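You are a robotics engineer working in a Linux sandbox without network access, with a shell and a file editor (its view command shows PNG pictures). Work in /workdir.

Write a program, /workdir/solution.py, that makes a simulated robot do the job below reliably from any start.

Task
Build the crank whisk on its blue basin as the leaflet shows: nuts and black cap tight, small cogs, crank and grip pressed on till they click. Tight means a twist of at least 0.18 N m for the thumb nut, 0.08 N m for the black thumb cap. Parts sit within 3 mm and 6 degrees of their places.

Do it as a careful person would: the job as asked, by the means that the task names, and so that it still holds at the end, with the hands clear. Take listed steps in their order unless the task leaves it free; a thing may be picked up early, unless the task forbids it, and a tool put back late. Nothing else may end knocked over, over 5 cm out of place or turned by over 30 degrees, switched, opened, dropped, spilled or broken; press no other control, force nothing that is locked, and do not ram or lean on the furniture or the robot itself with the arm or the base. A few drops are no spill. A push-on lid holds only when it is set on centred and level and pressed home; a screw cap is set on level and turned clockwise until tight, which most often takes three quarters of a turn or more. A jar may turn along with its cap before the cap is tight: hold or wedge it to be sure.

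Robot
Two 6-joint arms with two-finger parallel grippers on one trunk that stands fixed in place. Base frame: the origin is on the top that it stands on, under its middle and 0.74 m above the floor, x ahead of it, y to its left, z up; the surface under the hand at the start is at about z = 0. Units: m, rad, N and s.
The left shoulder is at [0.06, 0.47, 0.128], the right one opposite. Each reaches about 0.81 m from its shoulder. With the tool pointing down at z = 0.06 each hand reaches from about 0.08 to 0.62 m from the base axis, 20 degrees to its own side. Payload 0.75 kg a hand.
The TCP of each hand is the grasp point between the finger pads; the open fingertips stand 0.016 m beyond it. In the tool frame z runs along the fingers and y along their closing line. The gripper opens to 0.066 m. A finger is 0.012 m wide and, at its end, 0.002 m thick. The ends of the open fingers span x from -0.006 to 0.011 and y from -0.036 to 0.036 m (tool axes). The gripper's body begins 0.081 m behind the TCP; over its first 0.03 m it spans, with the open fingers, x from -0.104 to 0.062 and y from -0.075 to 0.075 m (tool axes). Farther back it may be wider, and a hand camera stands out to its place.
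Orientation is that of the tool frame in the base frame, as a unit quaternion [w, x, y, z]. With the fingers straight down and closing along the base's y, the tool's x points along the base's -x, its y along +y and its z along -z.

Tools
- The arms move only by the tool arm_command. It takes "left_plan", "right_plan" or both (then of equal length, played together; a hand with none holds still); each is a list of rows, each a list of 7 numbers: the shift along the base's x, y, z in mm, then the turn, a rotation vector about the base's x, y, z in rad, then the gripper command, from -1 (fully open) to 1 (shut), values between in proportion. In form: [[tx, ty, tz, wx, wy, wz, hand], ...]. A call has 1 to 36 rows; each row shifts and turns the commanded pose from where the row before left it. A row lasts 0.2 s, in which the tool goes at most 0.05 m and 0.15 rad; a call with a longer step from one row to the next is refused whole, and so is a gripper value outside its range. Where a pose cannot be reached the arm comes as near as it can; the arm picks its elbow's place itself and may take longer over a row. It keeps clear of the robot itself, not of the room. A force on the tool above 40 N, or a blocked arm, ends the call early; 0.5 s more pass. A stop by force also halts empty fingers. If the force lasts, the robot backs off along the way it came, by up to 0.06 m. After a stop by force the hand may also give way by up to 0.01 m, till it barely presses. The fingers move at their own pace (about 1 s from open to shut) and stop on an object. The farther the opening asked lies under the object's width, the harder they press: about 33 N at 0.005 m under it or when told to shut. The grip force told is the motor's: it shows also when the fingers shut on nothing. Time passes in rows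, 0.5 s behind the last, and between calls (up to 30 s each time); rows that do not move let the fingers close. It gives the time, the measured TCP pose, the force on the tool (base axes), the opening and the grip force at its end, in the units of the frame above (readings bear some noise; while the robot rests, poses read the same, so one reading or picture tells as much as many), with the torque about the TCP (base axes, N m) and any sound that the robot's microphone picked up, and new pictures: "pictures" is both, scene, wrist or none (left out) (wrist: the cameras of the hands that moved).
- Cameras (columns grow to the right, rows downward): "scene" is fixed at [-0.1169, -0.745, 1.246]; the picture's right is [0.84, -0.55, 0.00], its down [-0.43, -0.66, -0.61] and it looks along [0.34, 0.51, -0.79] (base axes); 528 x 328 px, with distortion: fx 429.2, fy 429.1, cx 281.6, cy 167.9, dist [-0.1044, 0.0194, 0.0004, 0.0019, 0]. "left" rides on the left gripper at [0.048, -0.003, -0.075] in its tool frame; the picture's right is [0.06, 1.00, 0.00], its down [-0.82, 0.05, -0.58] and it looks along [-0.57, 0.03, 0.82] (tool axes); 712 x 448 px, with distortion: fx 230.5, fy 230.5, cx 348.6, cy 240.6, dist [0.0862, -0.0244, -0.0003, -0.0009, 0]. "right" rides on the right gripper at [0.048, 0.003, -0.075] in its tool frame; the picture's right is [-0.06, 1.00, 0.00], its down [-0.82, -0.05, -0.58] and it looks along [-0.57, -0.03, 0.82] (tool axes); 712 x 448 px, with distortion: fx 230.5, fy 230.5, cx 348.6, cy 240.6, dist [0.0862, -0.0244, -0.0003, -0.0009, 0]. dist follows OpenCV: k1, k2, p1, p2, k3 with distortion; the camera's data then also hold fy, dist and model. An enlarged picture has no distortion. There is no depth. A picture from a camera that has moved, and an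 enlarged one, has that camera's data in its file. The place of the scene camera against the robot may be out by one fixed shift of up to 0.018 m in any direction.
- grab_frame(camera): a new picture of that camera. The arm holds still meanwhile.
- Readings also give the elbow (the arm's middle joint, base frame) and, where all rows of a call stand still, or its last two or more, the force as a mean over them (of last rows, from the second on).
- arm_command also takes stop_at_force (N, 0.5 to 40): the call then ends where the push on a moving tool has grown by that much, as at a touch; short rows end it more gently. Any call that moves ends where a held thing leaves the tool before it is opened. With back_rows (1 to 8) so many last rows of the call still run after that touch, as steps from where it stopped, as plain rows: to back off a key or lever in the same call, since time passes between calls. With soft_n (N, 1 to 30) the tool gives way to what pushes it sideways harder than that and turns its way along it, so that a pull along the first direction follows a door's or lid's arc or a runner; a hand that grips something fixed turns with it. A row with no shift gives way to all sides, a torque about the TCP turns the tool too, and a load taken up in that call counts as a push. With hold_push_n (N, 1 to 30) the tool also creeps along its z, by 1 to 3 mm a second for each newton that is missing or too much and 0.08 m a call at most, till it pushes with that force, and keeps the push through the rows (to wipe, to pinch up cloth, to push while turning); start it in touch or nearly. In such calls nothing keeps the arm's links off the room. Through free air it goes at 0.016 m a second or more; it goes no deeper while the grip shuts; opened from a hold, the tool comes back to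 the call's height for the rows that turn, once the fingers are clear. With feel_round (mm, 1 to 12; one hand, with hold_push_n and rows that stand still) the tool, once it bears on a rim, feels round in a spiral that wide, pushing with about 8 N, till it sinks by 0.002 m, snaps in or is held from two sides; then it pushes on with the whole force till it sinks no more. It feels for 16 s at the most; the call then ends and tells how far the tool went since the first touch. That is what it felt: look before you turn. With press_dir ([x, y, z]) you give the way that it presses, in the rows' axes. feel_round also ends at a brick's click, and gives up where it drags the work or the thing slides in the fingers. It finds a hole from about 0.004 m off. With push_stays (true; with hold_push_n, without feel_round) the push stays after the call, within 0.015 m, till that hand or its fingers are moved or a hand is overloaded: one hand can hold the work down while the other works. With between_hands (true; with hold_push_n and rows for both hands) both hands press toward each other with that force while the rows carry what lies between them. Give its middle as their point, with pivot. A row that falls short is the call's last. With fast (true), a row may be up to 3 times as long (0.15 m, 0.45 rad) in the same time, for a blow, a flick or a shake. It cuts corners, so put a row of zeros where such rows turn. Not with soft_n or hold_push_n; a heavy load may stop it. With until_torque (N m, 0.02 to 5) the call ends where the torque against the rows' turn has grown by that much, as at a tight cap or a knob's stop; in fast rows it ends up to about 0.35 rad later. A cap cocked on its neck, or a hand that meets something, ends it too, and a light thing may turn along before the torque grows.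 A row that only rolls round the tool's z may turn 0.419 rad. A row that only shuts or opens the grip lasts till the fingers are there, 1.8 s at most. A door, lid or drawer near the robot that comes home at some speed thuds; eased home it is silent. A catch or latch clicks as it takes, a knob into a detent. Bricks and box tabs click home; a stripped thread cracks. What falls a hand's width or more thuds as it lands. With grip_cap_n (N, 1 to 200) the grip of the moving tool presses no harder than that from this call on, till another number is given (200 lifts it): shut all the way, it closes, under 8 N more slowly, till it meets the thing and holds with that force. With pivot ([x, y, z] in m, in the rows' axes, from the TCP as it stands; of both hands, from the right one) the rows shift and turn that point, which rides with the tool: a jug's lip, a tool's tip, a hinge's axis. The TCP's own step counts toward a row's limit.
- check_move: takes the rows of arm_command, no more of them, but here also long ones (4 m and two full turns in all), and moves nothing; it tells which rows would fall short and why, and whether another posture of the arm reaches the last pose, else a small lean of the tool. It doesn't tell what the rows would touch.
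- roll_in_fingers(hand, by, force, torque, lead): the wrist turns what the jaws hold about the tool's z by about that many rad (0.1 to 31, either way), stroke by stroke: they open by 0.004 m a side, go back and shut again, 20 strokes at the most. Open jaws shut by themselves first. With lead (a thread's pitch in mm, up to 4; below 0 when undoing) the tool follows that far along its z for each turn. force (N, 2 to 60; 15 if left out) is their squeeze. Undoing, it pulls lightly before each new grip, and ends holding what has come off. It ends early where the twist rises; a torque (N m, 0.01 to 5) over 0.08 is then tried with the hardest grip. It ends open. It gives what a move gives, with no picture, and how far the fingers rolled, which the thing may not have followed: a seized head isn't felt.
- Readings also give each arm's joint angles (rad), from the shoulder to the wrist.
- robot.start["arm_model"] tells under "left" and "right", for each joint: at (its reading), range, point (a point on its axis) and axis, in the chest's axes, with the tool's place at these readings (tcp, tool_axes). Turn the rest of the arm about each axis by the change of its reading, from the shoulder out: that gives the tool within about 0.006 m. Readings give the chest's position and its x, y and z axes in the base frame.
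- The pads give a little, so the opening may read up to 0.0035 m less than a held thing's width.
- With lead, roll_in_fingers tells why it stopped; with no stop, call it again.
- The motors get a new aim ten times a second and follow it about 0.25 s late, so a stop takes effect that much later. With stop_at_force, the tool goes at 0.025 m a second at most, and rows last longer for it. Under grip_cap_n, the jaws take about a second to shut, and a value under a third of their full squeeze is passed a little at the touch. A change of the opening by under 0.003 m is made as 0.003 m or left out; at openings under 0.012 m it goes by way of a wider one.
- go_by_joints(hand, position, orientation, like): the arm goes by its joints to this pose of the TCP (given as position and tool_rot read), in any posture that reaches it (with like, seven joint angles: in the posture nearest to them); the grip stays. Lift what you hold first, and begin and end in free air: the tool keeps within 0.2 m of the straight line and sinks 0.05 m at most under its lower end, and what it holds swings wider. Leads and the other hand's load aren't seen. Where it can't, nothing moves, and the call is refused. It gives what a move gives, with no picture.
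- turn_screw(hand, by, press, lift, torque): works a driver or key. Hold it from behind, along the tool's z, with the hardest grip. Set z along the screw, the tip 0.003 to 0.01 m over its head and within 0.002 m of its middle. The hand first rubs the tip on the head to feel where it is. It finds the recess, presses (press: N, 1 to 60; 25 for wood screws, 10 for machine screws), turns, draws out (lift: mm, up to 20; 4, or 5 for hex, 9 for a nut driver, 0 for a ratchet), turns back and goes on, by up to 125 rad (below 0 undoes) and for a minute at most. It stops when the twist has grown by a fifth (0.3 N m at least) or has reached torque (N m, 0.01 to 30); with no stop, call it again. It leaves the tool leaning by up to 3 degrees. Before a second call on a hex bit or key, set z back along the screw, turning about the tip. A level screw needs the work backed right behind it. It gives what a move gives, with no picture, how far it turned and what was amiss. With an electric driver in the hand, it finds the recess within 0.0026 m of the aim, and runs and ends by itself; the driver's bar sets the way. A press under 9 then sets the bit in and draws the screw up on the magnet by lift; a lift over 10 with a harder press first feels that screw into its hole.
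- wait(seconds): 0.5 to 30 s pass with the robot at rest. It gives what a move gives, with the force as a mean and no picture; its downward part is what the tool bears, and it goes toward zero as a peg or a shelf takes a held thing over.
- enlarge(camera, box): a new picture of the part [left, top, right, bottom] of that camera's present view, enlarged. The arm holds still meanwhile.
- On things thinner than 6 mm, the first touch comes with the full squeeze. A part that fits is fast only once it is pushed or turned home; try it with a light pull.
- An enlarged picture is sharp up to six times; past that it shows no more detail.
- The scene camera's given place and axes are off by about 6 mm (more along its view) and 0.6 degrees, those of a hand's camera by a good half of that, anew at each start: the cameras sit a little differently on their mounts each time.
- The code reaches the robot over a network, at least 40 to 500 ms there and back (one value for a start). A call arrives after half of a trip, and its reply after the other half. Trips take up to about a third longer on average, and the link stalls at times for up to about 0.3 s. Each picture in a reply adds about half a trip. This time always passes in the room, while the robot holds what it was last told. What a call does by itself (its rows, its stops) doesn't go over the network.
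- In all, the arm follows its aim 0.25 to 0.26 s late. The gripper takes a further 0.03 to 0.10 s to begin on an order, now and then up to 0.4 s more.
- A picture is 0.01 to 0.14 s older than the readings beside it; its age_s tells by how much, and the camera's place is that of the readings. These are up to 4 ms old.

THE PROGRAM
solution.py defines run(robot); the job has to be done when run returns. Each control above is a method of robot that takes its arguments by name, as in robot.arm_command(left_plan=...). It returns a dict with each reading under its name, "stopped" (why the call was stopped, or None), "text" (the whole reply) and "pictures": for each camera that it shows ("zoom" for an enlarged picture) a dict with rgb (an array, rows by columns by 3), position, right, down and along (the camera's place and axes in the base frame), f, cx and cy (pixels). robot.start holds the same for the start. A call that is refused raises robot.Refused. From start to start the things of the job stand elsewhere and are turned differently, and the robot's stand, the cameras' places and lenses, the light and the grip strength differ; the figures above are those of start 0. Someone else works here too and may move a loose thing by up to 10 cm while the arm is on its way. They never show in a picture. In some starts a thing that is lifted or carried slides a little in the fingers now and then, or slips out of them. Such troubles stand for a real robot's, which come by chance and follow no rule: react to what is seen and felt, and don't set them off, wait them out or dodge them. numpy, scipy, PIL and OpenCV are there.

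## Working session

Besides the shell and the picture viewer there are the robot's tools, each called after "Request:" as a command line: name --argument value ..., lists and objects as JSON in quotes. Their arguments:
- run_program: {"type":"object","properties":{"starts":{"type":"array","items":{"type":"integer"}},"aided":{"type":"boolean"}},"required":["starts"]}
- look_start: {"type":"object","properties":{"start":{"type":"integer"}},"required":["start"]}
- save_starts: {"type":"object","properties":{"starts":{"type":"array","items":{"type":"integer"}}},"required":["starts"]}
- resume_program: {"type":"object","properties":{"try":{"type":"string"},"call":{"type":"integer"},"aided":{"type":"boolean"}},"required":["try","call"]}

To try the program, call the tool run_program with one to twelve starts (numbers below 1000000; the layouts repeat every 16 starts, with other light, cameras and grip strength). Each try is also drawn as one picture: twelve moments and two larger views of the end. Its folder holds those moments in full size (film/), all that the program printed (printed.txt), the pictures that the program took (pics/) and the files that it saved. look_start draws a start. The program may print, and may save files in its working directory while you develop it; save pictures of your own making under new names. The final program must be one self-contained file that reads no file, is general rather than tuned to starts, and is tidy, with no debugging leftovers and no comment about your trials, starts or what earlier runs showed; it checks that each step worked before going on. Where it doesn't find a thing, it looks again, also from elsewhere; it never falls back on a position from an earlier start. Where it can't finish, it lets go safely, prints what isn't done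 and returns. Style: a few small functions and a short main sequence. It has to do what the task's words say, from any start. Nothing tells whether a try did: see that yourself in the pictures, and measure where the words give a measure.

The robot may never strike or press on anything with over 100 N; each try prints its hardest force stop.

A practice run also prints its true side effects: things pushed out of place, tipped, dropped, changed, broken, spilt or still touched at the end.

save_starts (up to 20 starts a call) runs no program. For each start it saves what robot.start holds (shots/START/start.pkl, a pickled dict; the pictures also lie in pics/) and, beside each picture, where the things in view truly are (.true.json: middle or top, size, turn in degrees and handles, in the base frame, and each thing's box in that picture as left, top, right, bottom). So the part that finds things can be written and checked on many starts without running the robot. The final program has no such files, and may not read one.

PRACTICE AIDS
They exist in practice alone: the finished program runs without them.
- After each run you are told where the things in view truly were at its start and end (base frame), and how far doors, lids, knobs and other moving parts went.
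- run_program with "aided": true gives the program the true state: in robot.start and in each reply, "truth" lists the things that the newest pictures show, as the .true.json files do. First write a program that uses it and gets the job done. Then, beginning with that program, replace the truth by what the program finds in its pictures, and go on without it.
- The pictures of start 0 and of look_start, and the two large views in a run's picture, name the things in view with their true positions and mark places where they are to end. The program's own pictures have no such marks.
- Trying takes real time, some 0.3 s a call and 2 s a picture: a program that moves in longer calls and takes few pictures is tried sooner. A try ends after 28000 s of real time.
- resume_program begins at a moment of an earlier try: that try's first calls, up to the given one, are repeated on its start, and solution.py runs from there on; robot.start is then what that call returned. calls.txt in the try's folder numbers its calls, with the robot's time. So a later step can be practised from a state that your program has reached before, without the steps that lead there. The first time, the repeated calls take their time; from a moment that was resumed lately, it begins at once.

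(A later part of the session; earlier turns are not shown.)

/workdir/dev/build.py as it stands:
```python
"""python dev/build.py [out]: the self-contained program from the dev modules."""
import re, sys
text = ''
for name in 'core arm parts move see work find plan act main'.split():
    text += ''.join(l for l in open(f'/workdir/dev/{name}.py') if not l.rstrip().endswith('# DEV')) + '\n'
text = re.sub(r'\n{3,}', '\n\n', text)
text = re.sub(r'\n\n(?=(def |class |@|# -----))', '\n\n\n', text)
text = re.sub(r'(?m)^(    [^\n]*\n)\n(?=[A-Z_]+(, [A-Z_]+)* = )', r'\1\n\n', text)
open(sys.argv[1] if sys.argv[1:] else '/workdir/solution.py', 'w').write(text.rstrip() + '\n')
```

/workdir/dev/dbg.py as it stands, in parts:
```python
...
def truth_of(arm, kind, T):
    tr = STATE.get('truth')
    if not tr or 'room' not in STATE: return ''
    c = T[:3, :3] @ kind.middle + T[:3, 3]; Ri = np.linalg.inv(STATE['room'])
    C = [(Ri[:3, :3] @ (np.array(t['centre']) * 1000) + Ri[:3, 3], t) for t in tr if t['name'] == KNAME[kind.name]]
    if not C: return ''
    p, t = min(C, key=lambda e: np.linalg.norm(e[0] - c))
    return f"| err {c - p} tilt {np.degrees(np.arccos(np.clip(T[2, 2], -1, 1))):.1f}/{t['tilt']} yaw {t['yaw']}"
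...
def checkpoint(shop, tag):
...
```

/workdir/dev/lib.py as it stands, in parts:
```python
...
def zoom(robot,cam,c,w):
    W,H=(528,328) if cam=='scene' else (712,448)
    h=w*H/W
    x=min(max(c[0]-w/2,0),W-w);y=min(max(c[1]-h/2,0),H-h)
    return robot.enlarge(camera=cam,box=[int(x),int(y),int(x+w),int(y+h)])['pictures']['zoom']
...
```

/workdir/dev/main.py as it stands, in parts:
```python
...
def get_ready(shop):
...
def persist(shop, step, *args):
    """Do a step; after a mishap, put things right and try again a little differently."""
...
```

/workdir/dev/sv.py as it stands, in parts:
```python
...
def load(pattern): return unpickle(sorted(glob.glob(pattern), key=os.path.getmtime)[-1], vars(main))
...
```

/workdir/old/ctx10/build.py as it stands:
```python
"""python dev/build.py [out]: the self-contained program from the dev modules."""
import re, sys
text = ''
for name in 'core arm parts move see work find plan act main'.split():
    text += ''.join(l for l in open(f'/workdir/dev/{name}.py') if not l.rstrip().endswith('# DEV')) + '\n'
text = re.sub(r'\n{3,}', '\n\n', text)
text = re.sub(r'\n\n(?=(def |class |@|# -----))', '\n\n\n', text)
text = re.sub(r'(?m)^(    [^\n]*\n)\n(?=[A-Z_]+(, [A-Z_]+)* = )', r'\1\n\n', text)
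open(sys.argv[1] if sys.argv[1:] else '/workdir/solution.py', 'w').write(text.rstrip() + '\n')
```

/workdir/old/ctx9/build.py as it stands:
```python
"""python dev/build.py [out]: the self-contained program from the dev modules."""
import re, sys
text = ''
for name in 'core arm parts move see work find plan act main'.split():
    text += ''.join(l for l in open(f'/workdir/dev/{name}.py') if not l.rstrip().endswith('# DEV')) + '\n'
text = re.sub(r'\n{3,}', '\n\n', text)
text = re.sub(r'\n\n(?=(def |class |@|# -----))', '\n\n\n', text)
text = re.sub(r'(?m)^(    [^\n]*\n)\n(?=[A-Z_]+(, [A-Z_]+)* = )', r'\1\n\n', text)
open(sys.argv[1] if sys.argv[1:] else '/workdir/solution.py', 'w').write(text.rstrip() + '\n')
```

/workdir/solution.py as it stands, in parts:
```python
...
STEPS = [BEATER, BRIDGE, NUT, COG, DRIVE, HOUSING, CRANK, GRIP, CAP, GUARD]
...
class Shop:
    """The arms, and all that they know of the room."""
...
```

```bash
cd /workdir; cat dev/move.py; tail -n 90 runs/042_start303/calls.txt | cut -c1-160
```

```text
from parts import *  # DEV

# ---------------------------------------------------------------- the work place

class Shop:
    """The arms, and all that they know of the room."""
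    def __init__(self, robot):
        self.arms = [Arm(robot, side) for side in ('left', 'right')]
        self.basin = Part(BASIN, pose(Z * BOARD_TOP), pose(), fast=True)
        self.leaflet = Part(LEAFLET, pose([283, -270, 0]))
        self.parts = [self.basin, self.leaflet, Part(STANDS, pose(Z * BOARD_TOP))]
        self.lead = self.parts[-1].middle       # where a search begins
        self.mishaps = Failed, robot.Refused, ValueError, cv2.error
        self.chance = 0                         # how much the choices vary, so that a mishap is not repeated

    def things(self):
        """The parts, and the arms' pedestals with the mast between them."""
        feet = [(arm.base[:3, 3] + arm.errors[:3]) * [1, 1, 0] for arm in self.arms]
        return [*self.parts, *(Part(PEDESTAL, pose(foot)) for foot in feet), Part(MAST, pose(np.mean(feet, 0)))]

    def cloud(self, but=None):
        return np.float32(np.concatenate([p.dots for p in self.things() if p is not but]))

    def screens(self, part, *more):
        """What may hide some of the part."""
        return [(p.kind.shape, p.T) for p in self.parts
                if p not in (part, *more) and norm(p.middle - part.middle) < p.kind.radius + part.kind.radius + 40]

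    def fitted(self, kind=None):
        return [p for p in self.parts if p.seat is not None and kind in (None, p.kind)]

    def loose(self, kind):
        return [p for p in self.parts if p.seat is None and p.kind is kind]

    def lacks(self, *kinds):
        return any(len(self.fitted(kind) + self.loose(kind)) < len(kind.seats) for kind in kinds)

    def place(self, kind, seat):
        return self.fitted(kind.on)[0].T @ seat

    def note(self, part):
        """Note a part that was found, in place of the nearest of its kind if they have to be the same."""
        twin = min(self.loose(part.kind), key=lambda p: norm(p.middle - part.middle), default=None)
        if twin and (norm(twin.middle - part.middle) < 12 or not self.lacks(part.kind)):
            self.parts.remove(twin)
        if self.lacks(part.kind):
            self.parts.append(part)

    def lose(self, part):
        self.parts.remove(part)
        self.lead = part.middle * [1, 1, 0]

    def vary(self, cost):
        return cost + self.chance * np.random.exponential(1, np.shape(cost))

# ---------------------------------------------------------------- keeping clear

HAND_BODY = [box(-36, 36, -80, 80, -120, -76), box(30, 68, -20, 20, -110, -67),
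             box(-114, -25, -38, 38, -168, -98), box(-38, 38, -38, 38, -240, -115)]
FINGER = [(-81, -29, 29, 6, 28), (-55, -29, 29, 6, 28), (-26, -17, 21, 3.5, 21), (16.3, -1.4, 9, -.2, 2), (16.3, 3, 4, .5, 1)]

def floor(P):
    return BOARD_TOP * (off_board(P) < 2)

class Hull:
    """Convex bodies that ride with the tool."""
    def __init__(self, *bodies):
        self.corners = np.concatenate([b.reshape(-1, 3) for b in bodies])
        self.planes = [np.float32(np.unique(ConvexHull(b.reshape(-1, 3)).equations.round(3), axis=0)) for b in bodies]

    def clearance(self, T, cloud):
        """Distance from the table and from the points of the cloud, at each of the tool poses T."""
        corners = apply(T, self.corners)
        free = (corners[..., 2] - floor(corners)).min(-1)
        tree = np.ascontiguousarray(cloud[((cloud > corners.min((0, 1)) - 25) & (cloud < corners.max((0, 1)) + 25)).all(1)].T)
        for k, back in enumerate(np.float32(inv(T))):
            P = tree[:, ((tree > corners[k].min(0)[:, None] - 25) & (tree < corners[k].max(0)[:, None] + 25)).all(0)]
            P = back[:3, :3] @ P + back[:3, 3:]
            free[k] = min(free[k], *((planes[:, :3] @ P + planes[:, 3:]).max(0).min(initial=25) for planes in self.planes))
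        return free

@lru_cache
def hand(width):
    return Hull(*HAND_BODY, *jaws(min(width, OPEN), FINGER))

def laden(arm):
    """The hand as it is, with what it carries."""
    load = [apply(arm.held, arm.part.kind.dots)] if arm.part else []
    return Hull(*HAND_BODY, *jaws(max(arm.width, arm.opening), FINGER), *load)

def strain(arm, T):
    """How awkward these tool poses are for the arm: near a joint's limit, near its own foot, or leaning."""
    q = arm.joints(T)
    slack = np.concatenate([np.minimum(q - LIMITS[0], LIMITS[1] - q), standoff(q)[..., None] / 250], -1)
    lean = np.arccos(np.clip(-T[..., 2, 2], -1, 1))
    return ((np.maximum(2.5 - slack / [.1, .1, .22, .1, .15, .1, .1], 0) ** 2).sum(-1)
            + .08 * q[..., 5] ** 2 + 2 * lean ** 2 + 1e3 * (slack.min(-1) < .02))

def hoist(arm, T, heights):
    """Joint angles with the tool over T at those heights; where the arm is too short for it, the shoulder tilts it up."""
    wanted = raised(T, heights - T[2, 3])
    q = np.clip(arm.joints(wanted), *LIMITS)
    return q - np.outer((wanted - arm.tool(q))[:, 2, 3] / arm.lever(T), SHOULDER)

def clear_way(arm, T, cloud, least):
    """Joint angles along a way to T that keeps clear, and that far over its lower end. A load stays low and so cannot fall far."""
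    ends = np.array([arm.tool(), T])
    low = ends[:, 2, 3].min()
    heights = np.sort(np.r_[ends[:, 2, 3], np.linspace(low, max(400, low + 60), 15)[1:]])
    q = np.linspace(*(hoist(arm, end, heights) for end in ends), 18)
    poses, (first, last) = arm.tool(q), np.searchsorted(heights, ends[:, 2, 3])
    away = np.minimum(*(norm(gap(poses, end) * [1, 1, .3, 150, 150, 150], axis=-1) for end in (poses[0, first], poses[-1, last])))
    free = laden(arm).clearance(poses.reshape(-1, 4, 4), cloud).reshape(away.shape)
    spare = np.minimum(free - np.minimum(away / 2, 20), standoff(q))
    toll = 1 + (heights - low) / (40 if arm.part else -2000) + np.maximum(low + least - heights, 0) + 3 * np.minimum(spare, 0) ** 2
    way = cheapest(poses[..., :3, 3], toll, (0, first), (len(q) - 1, last))
    log('  travel', arm.side, T[:3, 3], 'spare', spare[way].min(), 'top', poses[way][:, 2, 3].max())  # DEV
    if spare[way].min() < min(spare[0, first], 0) - 14:
        raise Failed('no way is clear')
    return q[way][1:]

def carry(arm, T, cloud):
    """Go to T; if the arm is held up, by a higher way."""
    for least in (0, 50, 100):
        path = clear_way(arm, T, cloud, least)
        if (arm.follow(path[:-4], .6 if arm.part else 1) and arm.follow(path[-4:], .6)
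                and norm(gap(arm.tool(), arm.tool(path[-1]))[:3]) < 20):
            return
    raise Failed('the arm was held up on its way')

def park(shop, arm):
    if norm(arm.q - PARKED) > .2:
        carry(arm, arm.tool(PARKED), shop.cloud(arm.part))

def travel(shop, arm, T):
    """Go to T, with the other arm out of the way."""
    park(shop, shop.arms[arm is shop.arms[0]])
    carry(arm, T, shop.cloud(arm.part))
336 459.1 s arm_command
337 460.1 s go_by_joints
338 461.6 s arm_command
339 462.8 s arm_command
340 463.8 s go_by_joints
341 464.8 s arm_command
342 465.8 s go_by_joints
343 468.9 s arm_command
344 470.9 s arm_command
345 472.1 s wait
346 472.4 s enlarge
347 477.5 s arm_command
348 478.5 s go_by_joints
349 479.5 s arm_command
350 480.5 s go_by_joints
351 481.5 s arm_command
352 482.5 s go_by_joints
353 483.4 s arm_command
354 484.6 s go_by_joints
355 485.5 s arm_command
356 486.5 s go_by_joints
357 487.5 s arm_command
358 488.4 s go_by_joints
359 490.0 s arm_command
360 491.2 s arm_command
361 492.1 s go_by_joints
362 493.1 s arm_command
363 494.2 s go_by_joints
364 496.4 s arm_command
365 497.8 s arm_command
366 499.1 s wait
367 499.3 s enlarge
368 501.9 s arm_command
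369 502.9 s go_by_joints
370 503.9 s arm_command
371 504.9 s go_by_joints
372 505.8 s arm_command
373 506.8 s go_by_joints
374 507.8 s arm_command
375 508.8 s go_by_joints
376 509.8 s arm_command
377 510.8 s go_by_joints
378 511.8 s arm_command
379 513.6 s arm_command
380 514.8 s arm_command
381 516.7 s arm_command
382 517.7 s go_by_joints
383 522.3 s arm_command
384 525.1 s arm_command
385 526.4 s wait
386 526.6 s enlarge
387 529.9 s arm_command
388 530.9 s go_by_joints
389 531.9 s arm_command
390 532.9 s go_by_joints
391 533.9 s arm_command
392 534.8 s go_by_joints
393 535.8 s arm_command
394 536.8 s go_by_joints
395 537.8 s arm_command
396 538.8 s go_by_joints
397 539.7 s arm_command
398 540.7 s go_by_joints
399 542.3 s arm_command
400 543.4 s arm_command
401 544.4 s go_by_joints
402 545.4 s arm_command
403 546.5 s go_by_joints
404 548.5 s arm_command
405 549.9 s arm_command
406 551.1 s wait
407 551.4 s enlarge
408 554.7 s arm_command
409 555.7 s go_by_joints
410 556.7 s arm_command
411 557.7 s go_by_joints
412 558.7 s arm_command
413 559.9 s arm_command
414 561.2 s arm_command
415 562.4 s arm_command
416 564.2 s arm_command
417 565.4 s arm_command
418 567.0 s arm_command
419 569.3 s arm_command
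420 570.3 s go_by_joints
421 571.7 s arm_command
422 572.9 s wait
423 573.2 s enlarge
424 576.3 s arm_command
425 577.8 s arm_command
```

View /workdir/runs/042_start303/film.png

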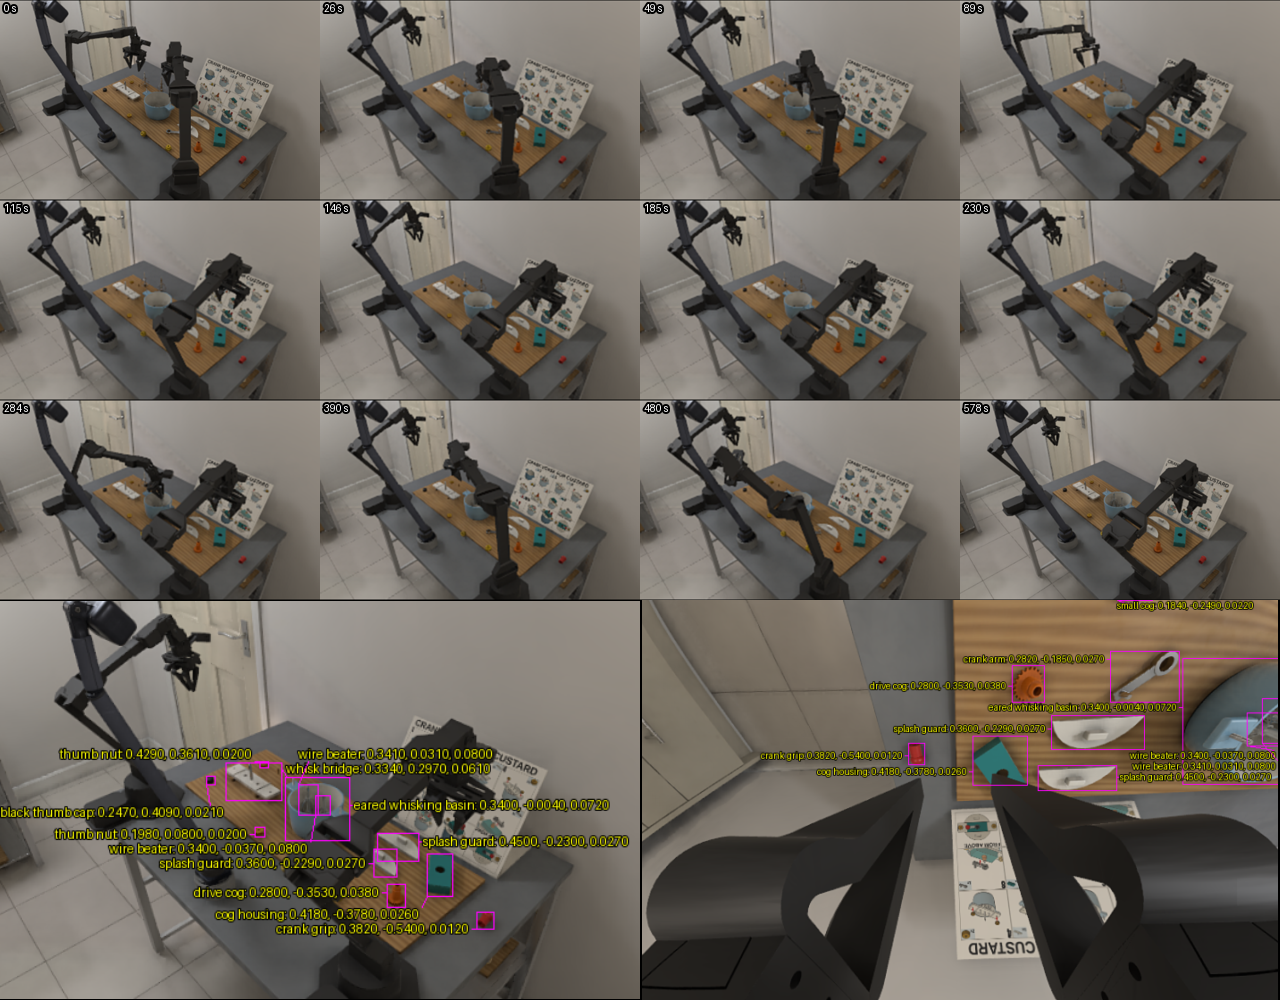

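```bash
cd /workdir; cat dev/find.py; cat dev/arm.py
```

```text
from work import *  # DEV

# ---------------------------------------------------------------- searching the table

PATCHES = [np.array([x, y, 15]) for x, y in (
    (0, 150), (170, 200), (0, 430), (-200, 150), (0, -150), (50, -430), (-200, -150), (-130, -450),
    (-130, 450), (200, 450), (280, 120), (220, -500), (-340, 190), (-340, -190))]
PATCH = grid(1, 1) * [125, 190, 0]
KNOWN = 1.22    # how well a part has to explain a spot
COMPASS = ring(1, 0, n=12)[:, :2].T

def overlook(shop, arm, P, distance):
    """Go to where the camera looks down on P, with the long side of its picture along the board."""
    lean, swing = (g.ravel() for g in np.meshgrid(np.linspace(0, 1.1, 12), np.linspace(-3, 3, 25)))
    T = np.concatenate([arm.facing(P, distance, lean, swing, arm.heading(P) + half) for half in (0, np.pi)])
    cost = shop.vary(strain(arm, T)) + np.maximum(200 - T[:, 2, 3], 0) / 5
    best = np.argsort(cost)[:60]
    travel(shop, arm, T[best[np.argmin(cost[best] + 25 - laden(arm).clearance(T[best], shop.cloud(arm.part)))]])
    arm.settle()

def spot_leaflet(view, guess):
    """The fit of the leaflet where its lower part, shifted along the board, is brightest."""
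    T = pose(np.outer(np.arange(-120, 120), Y)) @ guess
    paper = between(pose([-94, 0, 5]), pose([-64, 0, 60]), 8)[:, None, :3, 3] + np.outer(np.arange(-210, 210, 2), Y)
    light = cv2.remap(view.levels[0], np.float32(view.pixels(apply(T, paper.reshape(-1, 3)))), None, cv2.INTER_LINEAR)
    T = T[np.maximum(light[..., 0], np.percentile(light[..., 0], 5)).mean(1).argmax()]
    return fit(LEAFLET.shape, T, [view], 5, lambda A: gap(A, T) / [3, 3, 1, .005, .005, .02])

def find_leaflet(shop):
    """It stands behind the board."""
    arm, guess = shop.arms[1], shop.leaflet.T
    for y in (0, 120, -120):
        P = apply(guess, [-110, y, 15])
        overlook(shop, arm, P, 420)
        view = arm.look(P + 1.6 * PATCH)
        shop.leaflet.T, score, _ = spot_leaflet(view, guess)
        log('leaflet', score, shop.leaflet.T[:3, 3]); keep(view, [(LEAFLET.shape, shop.leaflet.T)], 'leaflet')  # DEV
        if score > SEEN:
            return

def find_whisk(shop, arm):
    overlook(shop, arm, shop.basin.middle, 330)
    if not observe_whisk(shop, arm, 100):
        raise Failed('the whisk is not to be seen')

def detail(view, P):
    """Where the picture is sharp, leaving out the board's edges. P: the point of the table in each pixel."""
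    fine, coarse = (cv2.GaussianBlur(view.levels[0], None, s) for s in (1, 2.2))
    beyond = off_board(P)
    (down, right), (dv, du) = np.gradient(fine, axis=(0, 1)), unit(np.dstack(np.gradient(beyond))).transpose(2, 0, 1)[..., None]
    return np.where(abs(beyond) < 14, norm(right * dv - down * du, axis=2) > .035, norm(fine - coarse, axis=2) > .05)

def spots(shop, view):
    """Detail that nothing known explains, the largest first: each spot's outline, and whether all of it is in sight."""
    P = view.ground(np.dstack(np.indices(view.rgb.shape[:2])[::-1]) * 1., 6)
    mm = view.f / apply(inv(view.T), P[len(P) // 2].mean(0))[2]
    unseen = view.covered(view.screens[:1], 8) | np.pad(np.zeros(np.subtract(P.shape[:2], 6), bool), 3, constant_values=True)
    known = view.covered([(p.kind.shape, p.T) for p in shop.things() if p.kind is not STANDS or not shop.lacks(BRIDGE)], 3 * mm + 3)
    known |= view.covered([(LEAFLET.shape, shop.leaflet.T)], 10 * mm)
    table = (abs(P[..., :2] + [30, 0]) < [400, 590]).all(-1)
    sharp = cv2.morphologyEx(np.uint8(detail(view, P) & table & ~unseen & ~known), cv2.MORPH_OPEN, np.ones((2, 2)))
    labels = cv2.connectedComponents(cv2.dilate(sharp, disc(5 * mm)))[1]
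    sizes, taken, found = np.bincount(labels[sharp > 0]), np.zeros_like(sharp), []
    for label in np.argsort(-sizes)[:(sizes > 40 * mm).sum()]:
        uv = cv2.convexHull(np.int32(np.argwhere((labels == label) & (sharp > 0))[:, ::-1]))[:, 0]
        outline = view.ground(uv * 1., 20)
        if np.ptp(outline[:, :2] @ COMPASS, axis=0).min() > 17 and not taken[uv[:, 1], uv[:, 0]].all():
            found.append((outline, not unseen[labels == label].any()))
        cv2.fillConvexPoly(taken, uv, 1)
    return found

def tint(kind, colours):
    """How much these colours are that of the kind."""
    return np.exp(-.5 * (((colours - kind.colour) / [.55, .14, .26]) ** 2).sum(-1))

def merit(view, part, mask):
    """How much of the edges in the mask the part explains, and how right its colour is."""
    strength = (np.array(np.gradient(view.levels[0], axis=(0, 1))) ** 2).sum((0, 3))
    weight, own = mask * strength ** 2 / (strength ** 2 + .05 ** 4), np.zeros_like(mask)
    own[tuple(np.int32(view.pixels(view.edges(part.kind.shape, part.T, 2000)[0])).T[::-1])] = 1
    faces = np.float32(view.pixels(apply(part.T, part.kind.shape.faces.mean(1))))
    colours = cv2.remap(view.levels[0], faces[None], None, cv2.INTER_NEAREST)
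    return (weight * cv2.dilate(own, disc(3))).sum() / (weight.sum() + 1e-6) + tint(part.kind, colours).mean() / 3

def supports(outline):
    """The levels and slopes on which a part with this outline may lie."""
    beyond = off_board(outline)
    if beyond.min() > 8 or beyond.max() < -8:
        return [(BOARD_TOP * (beyond.max() < 0), 0 * X)]
    middle = outline.mean(0)
    outward = np.sign(middle) * np.eye(3)[(abs(middle) - BOARD.max((0, 1)))[:2].argmax()]
    return [(BOARD_TOP, 0 * X), *((0, slope * np.cross(Z, outward)) for slope in (0, .2, .4, .6, .8))]

def guesses(view, kind, uv, posture, level, slope):
    """The poses, turned about the upright, that fill the outline uv best, and by how much (mm) the best one misses it."""
    R = turn(slope) @ about(Z, np.radians(np.arange(0, 360, 8))) @ posture
    dots = (kind.dots - kind.middle) @ np.swapaxes(R, 1, 2)
    centre, height = (uv.min(0) + uv.max(0)) / 2, level - dots[..., 2].min(1)
    seen = view.pixels(view.ground(centre, height)[:, None] + dots)
    shift = centre - (seen.min(1) + seen.max(1)) / 2
    middles = view.ground(centre + shift, height)
    misfit = abs(((seen + shift[:, None]) @ COMPASS).max(1) - (uv @ COMPASS).max(0)).mean(1)
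    best = np.argsort(misfit)[:3 if kind.round and abs(posture[2, 2]) > .99 and kind.radius < 40 else 12]
    return misfit.min() * norm(middles[0] - view.T[:3, 3]) / view.f, pose(middles - R @ kind.middle, R)[best]

def resting(kind, guess, play):
    """The prior of a part that lies on the ground, tilted like the guess."""
    def prior(T):
        up, was = ([norm(A[2, :2]), A[2, 2]] if kind.round else A[2, :3] for A in (T, guess))
        return np.r_[over_ground(apply(T, kind.dots)).min() / 3, np.subtract(up, was) / play]
    return prior

def identify(view, outline):
    """The part that best explains a spot, and how well it does."""
    mask = cv2.fillConvexPoly(np.zeros(view.rgb.shape[:2], np.uint8), np.int32(view.pixels(outline)), 1)
    ways, found, grounds = [], [(0, None)], supports(outline)
    for kind in STEPS:
        own = cv2.morphologyEx(mask * (tint(kind, view.levels[0]) > .2), cv2.MORPH_OPEN, disc(1))
        if own.sum() > .1 * mask.sum():
            uv = cv2.convexHull(cv2.findNonZero(own if kind.vivid else mask))[:, 0] * 1.
            ways += [(*guesses(view, kind, uv, posture, *ground), kind) for posture in kind.postures for ground in grounds]
    for kind in {way[2] for way in ways}:
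        least = min(way[0] for way in ways if way[2] is kind or not (way[2].vivid or kind.vivid))
        best = [(shifted(view, kind, poses, 4 + 1.5 * least)[:2], poses[0]) for misfit, poses, k in ways
                if k is kind and misfit < 1.5 * least + 3]
        for starts, guess in sorted(best, key=lambda way: -way[0][0][0] - (way[1][2, 2] > .99))[:6]:
            prior = resting(kind, guess, .02 if guess[2, 2] > .99 else .1)
            T, score = refine(view, kind, [T for _, T in starts], 4 + 1.5 * least, prior)
            total = score + merit(view, Part(kind, T), mask) + T[2, 2] / 12 + .25 * kind.vivid
            found.append((total * (score > SEEN), Part(kind, T)))
            found[-1][1].info = (round(score, 2), round(float(found[-1][0]), 2), round(least, 1), round(np.degrees(np.arccos(np.clip(T[2, 2], -1, 1)))))  # DEV
    identify.all = found  # DEV
    return max(found, key=lambda option: option[0])

def scan(shop, P):
    """Look down on the patch round P and note the parts on it. Gives the places of what is only partly in sight."""
    arm, tried = shop.arms[int(P[1] < 0)], []
    arm.opening = OPEN
    overlook(shop, arm, P, 400)
    view = arm.look(P + PATCH)
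    log('SCAN', P, arm.side, arm.reply['t']); keep(view, [(p.kind.shape, p.T) for p in shop.things()], 'patch')  # DEV
    while True:
        fresh = [spot for spot in spots(shop, view) if all(norm(spot[0].mean(0) - middle) > 12 for middle in tried)]
        outline = next((outline for outline, whole in fresh if whole), None)
        if outline is None or len(tried) == 12:
            return [outline.mean(0) for outline, _ in fresh]
        tried.append(outline.mean(0))
        zoom = arm.look(np.concatenate([outline + shift for shift in cube(0, 20)]))
        score, part = identify(zoom, outline)
        log('  spot', tried[-1].round(), np.ptp(outline[:, :2], axis=0).round(), part and (part.kind.name, *map(float, part.info), part.middle.round(), truth_of(arm, part.kind, part.T))); keep(zoom, [(part.kind.shape, part.T)] if part else [], 'spot')  # DEV
        if score > KNOWN - .03 * shop.chance:
            shop.note(part)

def search(shop, *kinds):
    """Look over the table, the likeliest places first, till no part of these kinds is lacking."""
    glimpses = []
    for P in [shop.lead, *sorted(PATCHES, key=lambda P: norm(P - shop.lead) + 1e3 * (P[1] * shop.lead[1] < 0))]:
        if shop.lacks(*kinds):
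            glimpses += scan(shop, P + np.random.uniform(-10, 10, 3) * [1, 1, 0] * shop.chance)
    for P in glimpses[:12]:
        if shop.lacks(*kinds) and norm(shop.cloud()[:, :2] - P[:2], axis=1).min() > 15:
            scan(shop, P)
from core import *  # DEV

# ---------------------------------------------------------------- the arms

UPPER, BEND, FORE, HAND = 305.85, .196, 300., 199.7
LIMITS = np.array([[-2.6, -1.7, .42, -2.3, .3, -2.85], [2.6, 1.15, 2.82, 2.3, 2.05, 2.85]])
PLAY = np.array([3, 17, 4, 2, 2, 2.5]) / 1000      # how far a moving joint trails its command
SAG = np.array([0, -18, 0, 0, -6, 0]) / 1000       # and how far the weight holds it off
SHOULDER, WRIST, ROLL = np.eye(6)[1], np.eye(6)[3:], np.eye(6)[5]
DOWN = np.diag([-1., 1, -1])
OPEN = 66
PAD = np.array([2.5, 0, 11])                       # the point of the jaws that holds a part
FINGER_TIP = [(-26.2, -16.5, 17.1, 4.1, 20.45), (16.1, -1.2, 8.8, -.15, 1.37), (16.1, 3.8, 3.8, .6, .6)]
FINGER_HULL = [(-70, -33, 31, 6, 52), (-52, -27, 30, 5, 50), (-42, -23, 27, 4, 45), (-30, -19, 20, 3.4, 24),
               (16.8, -1.7, 9.4, -.7, 2), (16.8, 3.8, 3.8, .6, .6)]

def forward(q):
    """Tool pose, from the shoulder, at these joint angles."""
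    q = np.moveaxis(q, -1, 0)
    upper, fore = about(Z, q[0]) @ about(Y, np.array([q[1] + BEND, q[1] + q[2]]))
    tool = fore @ about(Z, q[3]) @ about(Y, q[4]) @ about(Z, q[5])
    return pose(upper @ Z * UPPER + fore @ Z * FORE + tool @ Z * HAND, tool)

def inverse(T):
    """Joint angles for this tool pose; out of reach, those of the all but stretched arm."""
    x, y, z = np.moveaxis(T[..., :3, 3] - T[..., :3, 2] * HAND, -1, 0)
    d, waist, rise = np.minimum(norm([x, y, z], axis=0), 603), np.arctan2(y, x), np.arctan2(np.hypot(x, y), z)
    a, b = (np.arccos(np.clip((u * u + d * d - v * v) / (2 * u * d), -1, 1)) for u, v in ((UPPER, FORE), (FORE, UPPER)))
    M = about(Y, -rise - b) @ about(Z, -waist) @ T[..., :3, :3]
    return np.stack([waist, rise - a - BEND, a + b + BEND, np.arctan2(M[..., 1, 2], M[..., 0, 2]),
                     np.arccos(np.clip(M[..., 2, 2], -1, 1)), np.arctan2(M[..., 2, 1], -M[..., 2, 0])], -1)

def standoff(q):
    """How far the wrist stays from over the waist, and the hand from the arm's own foot."""
    wrist, palm = np.moveaxis((forward(q) @ np.array([[0, 0, -HAND, 1], [-10, 0, -72, 1]]).T)[..., :3, :], -1, 0)
    return np.minimum(norm(wrist[..., :2], axis=-1) - 90, norm(palm + 84 * Z, axis=-1) - 195)

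PARKED = inverse(pose([210, 0, 190], about(Y, -.15) @ DOWN))

def jaws(width, sections):
    """Rings of the two fingers, from sections (z, x0, x1, y0, y1) of one that is shut."""
    one = np.array([[(x0, y0, z), (x1, y0, z), (x1, y1, z), (x0, y1, z)] for z, x0, x1, y0, y1 in sections])
    one = one + Y * width / 2
    return one, (one * [1, -1, 1])[:, ::-1]

def camera_pose(picture):
    axes = np.array([picture['right'], picture['down'], picture['along']]).T
    return pose(1000 * np.array(picture['position']), Rotation.from_matrix(axes).as_matrix())

class Arm:
    """One arm with its hand camera. Poses are those in the room: the readings, corrected by what it has seen."""
    DOUBT = np.r_[50, 50, 10, .015, .015, .1, .01, .01, [.04] * 3, [4] * 3, [.007] * 3]

    def __init__(self, robot, side):
        self.robot, self.side = robot, side
        self.shoulder = pose(1000 * (np.array(robot.start['arm_model'][side]['point'][1]) + robot.start['chest position']))
        self.pads = pose(Y * (-1.1 if side == 'left' else 1.1))       # the middle of the jaws in the tool frame
        self.lens = robot.start['pictures'][side]
        self.base, self.sightings = self.shoulder, []
        self.errors = np.zeros(17)                                    # of the base, five joints and the camera's mount
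        self.opening, self.play, self.clicked = OPEN, np.zeros(6), False
        self.part = self.held = None                                  # what it carries, and its pose in the hand
        self.read(robot.start)
        self.order, self.sure = self.q + SAG, False                   # the joint angles that it was last told
        self.mount = inv(self.shoulder @ forward(self.q)) @ camera_pose(self.lens)

    def read(self, reply):
        w, x, y, z = reply[self.side + '_tool_rot']
        T = pose(1000 * np.array(reply[self.side + '_position']), Rotation.from_quat([x, y, z, w]).as_matrix())
        self.reply, self.q, self.width = reply, inverse(inv(self.shoulder) @ T), 1000 * reply[self.side + '_width']
        self.clicked |= 'snap' in reply['text'] or 'click' in reply['text']
        if self.part:
            self.part.T = self.tool() @ self.held
        return reply

    def flange(self, q, errors):
        return nudge(self.base, errors[:6]) @ forward(q + np.r_[0, errors[6:11]])

    def tool(self, q=None):
        return self.flange(self.q if q is None else q, self.errors) @ self.pads

    def camera(self, q, errors):
        return self.flange(q, errors) @ nudge(self.mount, errors[11:])

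    def joints(self, T):
        return inverse(inv(nudge(self.base, self.errors[:6])) @ T @ inv(self.pads)) - np.r_[0, self.errors[6:11]]

    def heading(self, P):
        x, y = np.moveaxis(P - self.base[:3, 3] - self.errors[:3], -1, 0)[:2]
        return np.arctan2(y, x)

    def lever(self, T):
        return norm((T[:3, 3] - self.base[:3, 3])[:2])

    def facing(self, P, distance, lean, swing=0., roll=0.):
        """Tool pose at which the camera sees P from that distance, clear of the fingers."""
        R = about(Z, self.heading(P) + swing) @ about(Y, -np.asarray(lean)) @ DOWN @ about(Z, roll + swing)
        return pose(P - R @ (self.mount[:3, 3] + distance * unit(Z - .1 * X)), R)

    def slack(self, T):
        """How far (rad) the joints stay from their limits at T."""
        q = self.joints(T)
        return np.minimum(q - LIMITS[0], LIMITS[1] - q).min(-1)

    def send(self, orders, **options):
        """Give the arm these joint angles, one a row. Tells whether it went through them all."""
        T = forward(np.array([self.order, *orders]))
        plan = [[*map(float, row), max(-1., 1 - 2 * float(self.opening) / OPEN)] for row in gap(T[1:], T[:-1])]
        reply = self.read(self.robot.arm_command(**{self.side + '_plan': plan}, **options))
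        if extra(reply): log('    >>', reply['t'], extra(reply))  # DEV
        self.order = orders[-1]
        if reply['stopped'] or 'out of reach' in reply['text'] or 'hold_push_n' in options:
            self.order, self.sure, self.play = self.q + SAG, False, np.zeros(6)
        if self.part and 'left the tool' in reply['text']:
            raise Failed(f'the {self.part.kind.name} has slipped out')
        return not reply['stopped']

    def relax(self):
        """Tell the arm to stand where it stands. That ends any push, and what it was last told is known again."""
        self.order, self.play = np.clip(self.q + SAG, *LIMITS + [[-.1], [.1]]), np.zeros(6)
        T = self.shoulder @ forward(self.order)
        with suppress(self.robot.Refused):
            self.read(self.robot.go_by_joints(hand=self.side, position=(T[:3, 3] / 1000).tolist(),
                                              orientation=np.roll(Rotation.from_matrix(T[:3, :3]).as_quat(), 1).tolist()))
            self.sure = True
        log('    relax', (self.order - self.q) * 1000, extra(self.reply))  # DEV

    def stay(self, rows=1, **options):
        return self.send([self.order] * rows, **options)

    def follow(self, path, speed=1., **options):
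        """Go through these joint angles, each joint led by its play. Tells whether it went unhindered."""
        if not self.sure:
            self.relax()
        orders, reached = [self.order], self.q
        for q in path:
            moves = abs(q - reached) > .0012
            step, play = (q - reached) * moves, np.where(moves, np.sign(q - reached), self.play)
            orders += [*np.linspace(orders[-1], orders[-1] + step + PLAY * (play - self.play), int(abs(step).max() / .1) + 2)[1:]]
            reached, self.play = reached + step, play
        orders = np.array(orders)
        steps = gap(forward(orders[1:]), forward(orders[:-1]))
        most = .135 if np.ptp(orders[:, :5], axis=0).any() else .4
        rows = np.r_[0, np.cumsum(np.maximum(norm(steps[:, :3], axis=1) / 44, norm(steps[:, 3:], axis=1) / most) + 1e-6)]
        marks = np.linspace(0, rows[-1], int(rows[-1] / speed) + 2)[1:]
        orders = np.stack([np.interp(marks, rows, joint) for joint in orders.T], 1)
        return all(self.send(orders[k:k + 36], **options) for k in range(0, len(orders), 36))

    def slide(self, T, speed=.5, **options):
        """Go straight to T."""
        n = int(norm(gap(T, self.tool()) * [1, 1, 1, 200, 200, 200]) / 25) + 2
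        return self.follow(self.joints(between(self.tool(), T, n)[1:]), speed, **options)

    def park(self):
        self.follow(np.linspace(self.q, PARKED, 8))

    def set_jaws(self, width):
        self.opening = min(width, OPEN)
        self.stay()

    def settle(self):
        self.read(self.robot.wait(seconds=.5))

    def look(self, P, screens=()):
        """An enlarged picture that holds the points P."""
        C = apply(inv(self.camera(self.q, self.errors)), P)
        ray = C[:, :2] / np.maximum(C[:, 2:], 1)
        r2 = np.minimum((ray ** 2).sum(1, keepdims=True), 2)
        k1, k2 = self.lens['dist'][:2]
        uv = ray * (1 + k1 * r2 + k2 * r2 ** 2) * self.lens['f'] + [self.lens['cx'], self.lens['cy']]
        full = np.array(self.lens['rgb'].shape[1::-1])
        low, high = np.clip([uv.min(0), uv.max(0)], 0, full)
        size = full * np.clip(((high - low) / full).max(), 1 / 6, 1)
        corner = np.clip((low + high - size) / 2, 0, full - size)
        picture = self.robot.enlarge(camera=self.side, box=np.r_[corner, corner + size].astype(int).tolist())['pictures']['zoom']
        view = View(picture['rgb'], picture['f'], (picture['cx'], picture['cy']), self.camera(self.q, self.errors),
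                    [(Shape(*jaws(self.width, FINGER_HULL), spacing=20), self.tool()), *screens])
        view.q = self.q
        return view

    def calibrate(self, view, seen, known, H):
        """Learn from a view in which a thing seems to be at `seen` and is at `known` (None: it is the fingers)."""
        noise = np.diag(np.r_[[.3] * 3, [.002] * 3] ** 2)
        weight = np.linalg.cholesky(inv(inv(H + np.diag([1e-4] * 3 + [1] * 3)) + noise)).T
        self.sightings.append((view.q, view.T, seen, self.pads if known is None else known, weight, known is None))
        q, eyes, seen, known, weight, in_hand = map(np.array, zip(*self.sightings))

        def misfit(errors):
            things = np.where(in_hand[:, None, None], self.flange(q, errors) @ known, known)
            off = gap(eyes @ inv(self.camera(q, errors)) @ things, seen)
            return np.r_[(weight @ off[..., None]).ravel(), errors / self.DOUBT]

        for _ in range(3):
            r = misfit(self.errors)
            J = np.stack([misfit(self.errors + e * 1e-3) - r for e in np.diag(self.DOUBT)], 1) * 1e3
            trust = np.r_[np.repeat(1 / (1 + (r[:-17].reshape(-1, 6) ** 2).mean(1) / 25), 6), np.ones(17)]
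            self.errors = self.errors - self.DOUBT * np.linalg.solve(J.T @ (J * trust[:, None]), J.T @ (r * trust))
        self.last_misfit = np.sqrt((r[:-17].reshape(-1, 6) ** 2).mean(1))  # DEV
```

```bash
cd /workdir; ls runs/042_start303 runs/042_start303/pics | head -100 | tr '\n' ' '; echo; head -c 900 runs/042_start303/pics/$(ls runs/042_start303/pics | grep json | tail -1); grep -n "enlarge\|grab" runs/042_start303/calls.txt | awk '{printf "%s@%s ", $1, $2}'
```

```text
runs/042_start303: calls.txt film film.png pics printed.txt solution.py  runs/042_start303/pics: 000_left.json 000_left.png 000_right.json 000_right.png 000_scene.json 000_scene.png 008_zoom.json 008_zoom.png 012_zoom.json 012_zoom.png 016_zoom.json 016_zoom.png 019_zoom.json 019_zoom.png 023_zoom.json 023_zoom.png 027_zoom.json 027_zoom.png 030_zoom.json 030_zoom.png 034_zoom.json 034_zoom.png 037_zoom.json 037_zoom.png 041_zoom.json 041_zoom.png 045_zoom.json 045_zoom.png 048_zoom.json 048_zoom.png 053_zoom.json 053_zoom.png 057_zoom.json 057_zoom.png 061_zoom.json 061_zoom.png 064_zoom.json 064_zoom.png 068_zoom.json 068_zoom.png 072_zoom.json 072_zoom.png 075_zoom.json 075_zoom.png 079_zoom.json 079_zoom.png 082_zoom.json 082_zoom.png 086_zoom.json 086_zoom.png 090_zoom.json 090_zoom.png 093_zoom.json 093_zoom.png 099_zoom.json 099_zoom.png 106_zoom.json 106_zoom.png 107_zoom.json 107_zoom.png 108_zoom.json 108_zoom.png 110_zoom.json 110_zoom.png 115_zoom.json 115_zoom.png 119_zoom.json 119_zoom.png 124_zoom.json 124_zoom.png 125_zoom.json 125_zoom.png 130_zoom.json 130_zoom.png 131_zoom.json 131_zoom.png 136_zoom.json 136_zoom.png 140_zoom.json 140_zoom.png 141_zoom.json 141_zoom.png 146_zoom.json 146_zoom.png 151_zoom.json 151_zoom.png 158_zoom.json 158_zoom.png 159_zoom.json 159_zoom.png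 160_zoom.json 
{"position": [0.1931, -0.0568, 0.3584], "right": [0.0316, 0.9663, 0.2557], "down": [0.5477, -0.2308, 0.8041], "along": [0.8361, 0.1147, -0.5366], "f": 447.9, "cx": 371.0, "cy": 444.1, "age_s": 0.041}7:7@11.5 10:10@15.6 13:13@19.9 16:16@23.7 19:19@28.0 22:22@32.0 25:25@35.1 28:28@39.6 31:31@43.4 34:34@47.8 37:37@50.8 40:40@54.2 44:44@61.6 47:47@65.9 50:50@70.3 53:53@74.2 56:56@78.5 59:59@82.5 62:62@85.8 65:65@90.4 68:68@94.1 71:71@98.6 74:74@101.6 77:77@105.2 82:82@112.8 88:88@120.1 89:89@120.6 90:90@121.6 91:91@125.0 95:95@130.6 99:99@136.0 103:103@141.3 104:104@141.8 108:108@149.2 109:109@149.7 113:113@155.3 117:117@160.9 118:118@161.4 122:122@168.5 126:126@177.4 132:132@190.0 133:133@190.5 134:134@191.2 135:135@192.4 139:139@197.9 140:140@198.5 141:141@202.5 142:142@207.0 146:146@218.1 147:147@218.6 148:148@220.4 152:152@229.9 153:153@230.5 154:154@234.3 158:158@239.7 162:162@244.8 166:166@249.9 167:167@250.4 173:173@261.0 176:176@264.0 182:182@270.5 186:186@276.9 187:187@277.4 191:191@281.9 192:192@282.5 208:208@300.1 212:212@304.1 214:214@305.9 218:218@311.5 221:221@314.4 227:227@320.9 231:231@327.0 232:232@327.5 236:236@332.4 237:237@332.9 258:258@354.9 262:262@358.9 264:264@360.6 286:286@393.9 307:307@422.1 325:325@444.8 346:346@472.4 367:367@499.3 386:386@526.6 407:407@551.4 423:423@573.2 
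```

```bash
cd /workdir; sed -n 255,336p runs/042_start303/calls.txt | awk '{printf "%s@%s:%s ", $1, $2, substr($4,1,4)}'; echo; ls runs/042_start303/pics/*zoom.png | tail -14; python - <<'EOF'
import glob, cv2, numpy as np, json
fs = sorted(glob.glob('/workdir/runs/042_start303/pics/*zoom.png'))
fs = fs[26:]
ims=[]
for f in fs:
    im = cv2.resize(cv2.imread(f), (214,135))
    j = json.load(open(f.replace('png','json')))
    cv2.putText(im, f[-12:-9]+' %.0f,%.0f'%tuple(np.array(j['position'][:2])*1000), (2,12), 0, .42, (0,255,255), 1)
    ims.append(im)
while len(ims)%8: ims.append(ims[0]*0)
cv2.imwrite('/tmp/m.png', np.vstack([np.hstack(ims[i:i+8]) for i in range(0,len(ims),8)]))
EOF
```

```text
255@352.4:arm_ 256@353.3:arm_ 257@354.6:wait 258@354.9:enla 259@356.3:arm_ 260@357.3:go_b 261@358.6:arm_ 262@358.9:enla 263@360.4:wait 264@360.6:enla 265@363.8:arm_ 266@365.4:arm_ 267@370.0:arm_ 268@371.0:go_b 269@372.0:arm_ 270@373.0:go_b 271@374.0:arm_ 272@374.9:go_b 273@375.9:arm_ 274@376.9:go_b 275@377.9:arm_ 276@378.9:go_b 277@379.9:arm_ 278@380.9:go_b 279@382.4:arm_ 280@383.6:arm_ 281@384.8:arm_ 282@388.9:arm_ 283@389.9:go_b 284@392.3:arm_ 285@393.6:wait 286@393.9:enla 287@398.6:arm_ 288@399.5:go_b 289@400.5:arm_ 290@401.6:go_b 291@402.5:arm_ 292@403.5:go_b 293@404.5:arm_ 294@405.5:go_b 295@406.5:arm_ 296@407.4:go_b 297@408.4:arm_ 298@409.4:go_b 299@411.0:arm_ 300@412.2:arm_ 301@413.1:go_b 302@414.1:arm_ 303@415.1:go_b 304@418.3:arm_ 305@420.6:arm_ 306@421.9:wait 307@422.1:enla 308@425.6:arm_ 309@426.6:go_b 310@427.6:arm_ 311@428.9:arm_ 312@430.1:arm_ 313@431.2:go_b 314@432.2:arm_ 315@433.1:go_b 316@434.1:arm_ 317@435.1:go_b 318@436.6:arm_ 319@437.8:arm_ 320@438.8:go_b 321@439.9:arm_ 322@441.9:arm_ 323@443.3:arm_ 324@444.6:wait 325@444.8:enla 326@449.3:arm_ 327@450.3:go_b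 328@451.3:arm_ 329@452.3:go_b 330@453.3:arm_ 331@454.2:go_b 332@455.2:arm_ 333@456.2:go_b 334@457.2:arm_ 335@458.1:go_b 336@459.1:arm_ 
runs/042_start303/pics/268_zoom.png
runs/042_start303/pics/272_zoom.png
runs/042_start303/pics/273_zoom.png
runs/042_start303/pics/296_zoom.png
runs/042_start303/pics/300_zoom.png
runs/042_start303/pics/302_zoom.png
runs/042_start303/pics/328_zoom.png
runs/042_start303/pics/350_zoom.png
runs/042_start303/pics/371_zoom.png
runs/042_start303/pics/393_zoom.png
runs/042_start303/pics/415_zoom.png
runs/042_start303/pics/438_zoom.png
runs/042_start303/pics/460_zoom.png
runs/042_start303/pics/484_zoom.png
```

View /tmp/m.png

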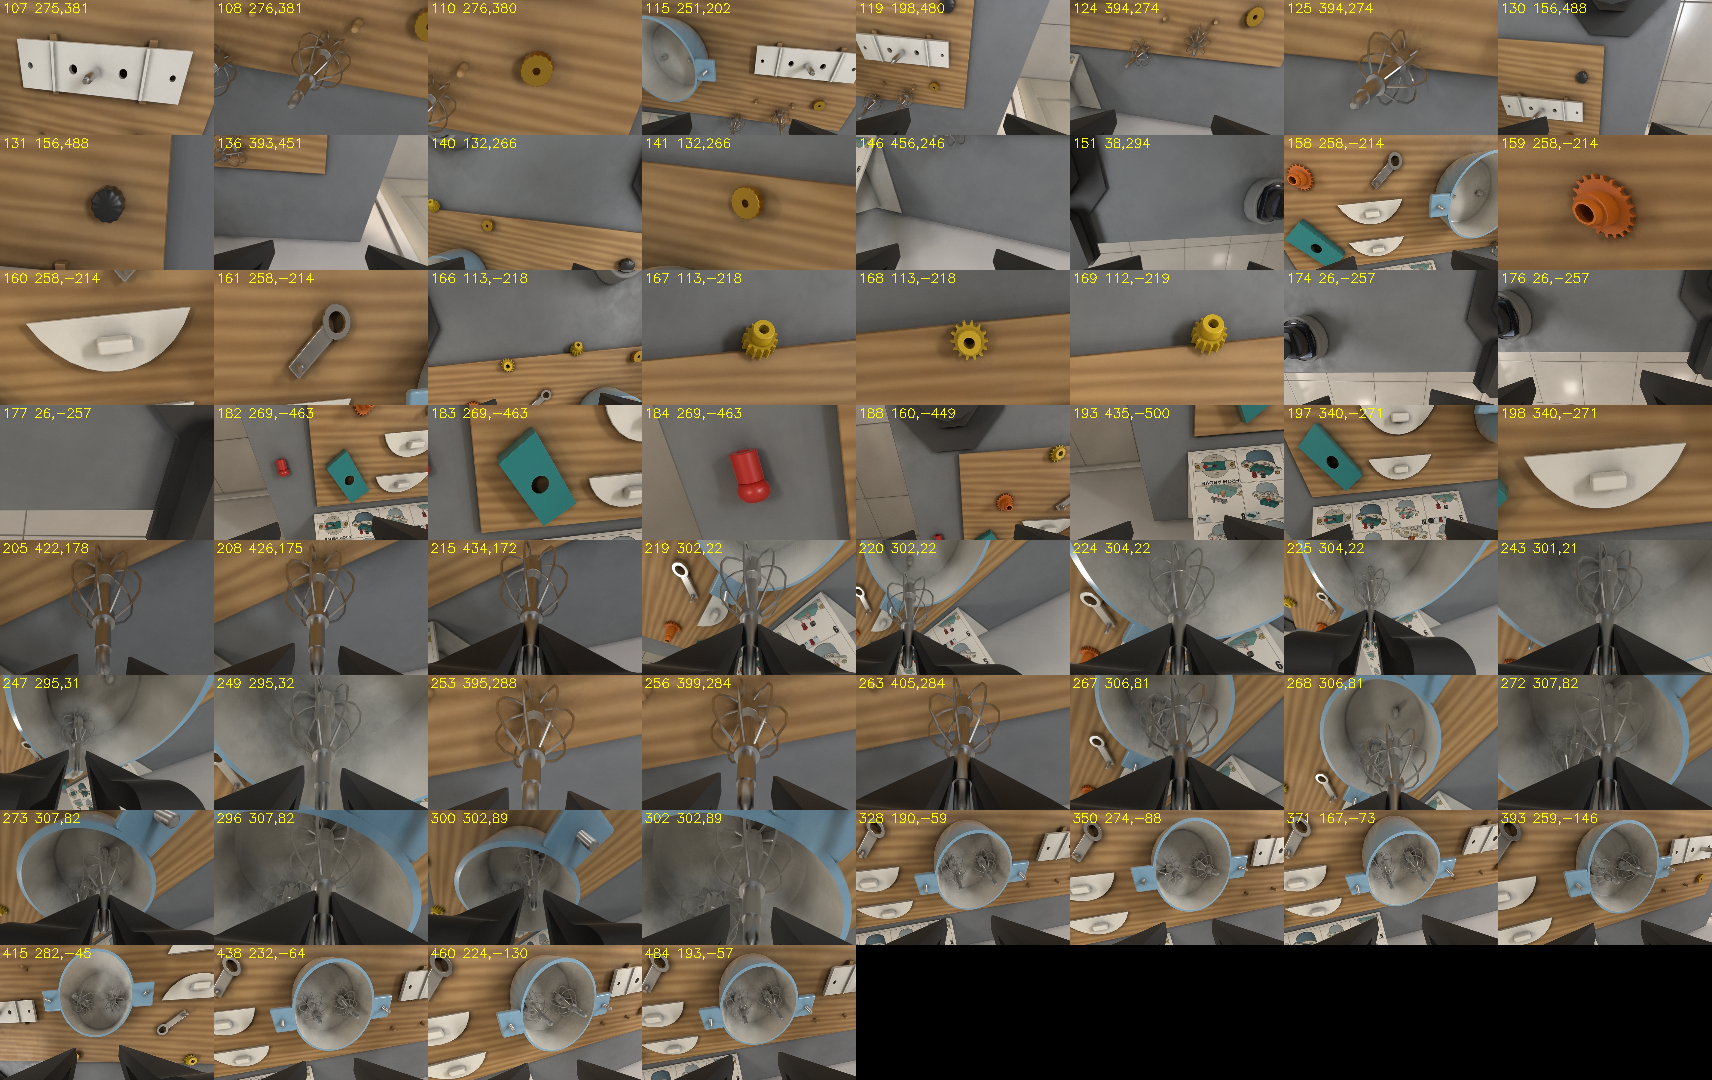

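```bash
cd /workdir; cat > dev/sol_search.py <<'EOF'
import sys; sys.path.insert(0, '/workdir/dev')
import main
from main import *
import traceback
def run(robot):
    if robot.start.get('truth') and robot.start.get('t', 0) < 1: STATE['start_truth'] = robot.start['truth']
    try:
        shop = Shop(Spy(robot))
        get_ready(shop)
        persist(shop, search, *STEPS)
        checkpoint(shop, 'searched')
        for p in shop.parts[3:]: log('PART', p.kind.name, p.middle, truth_of(shop.arms[0], p.kind, p.T))
    except Exception:
        log('GAVE UP', traceback.format_exc()); print('gave up')
EOF
cp dev/sol_search.py solution.py
```

```text
(no output)
```

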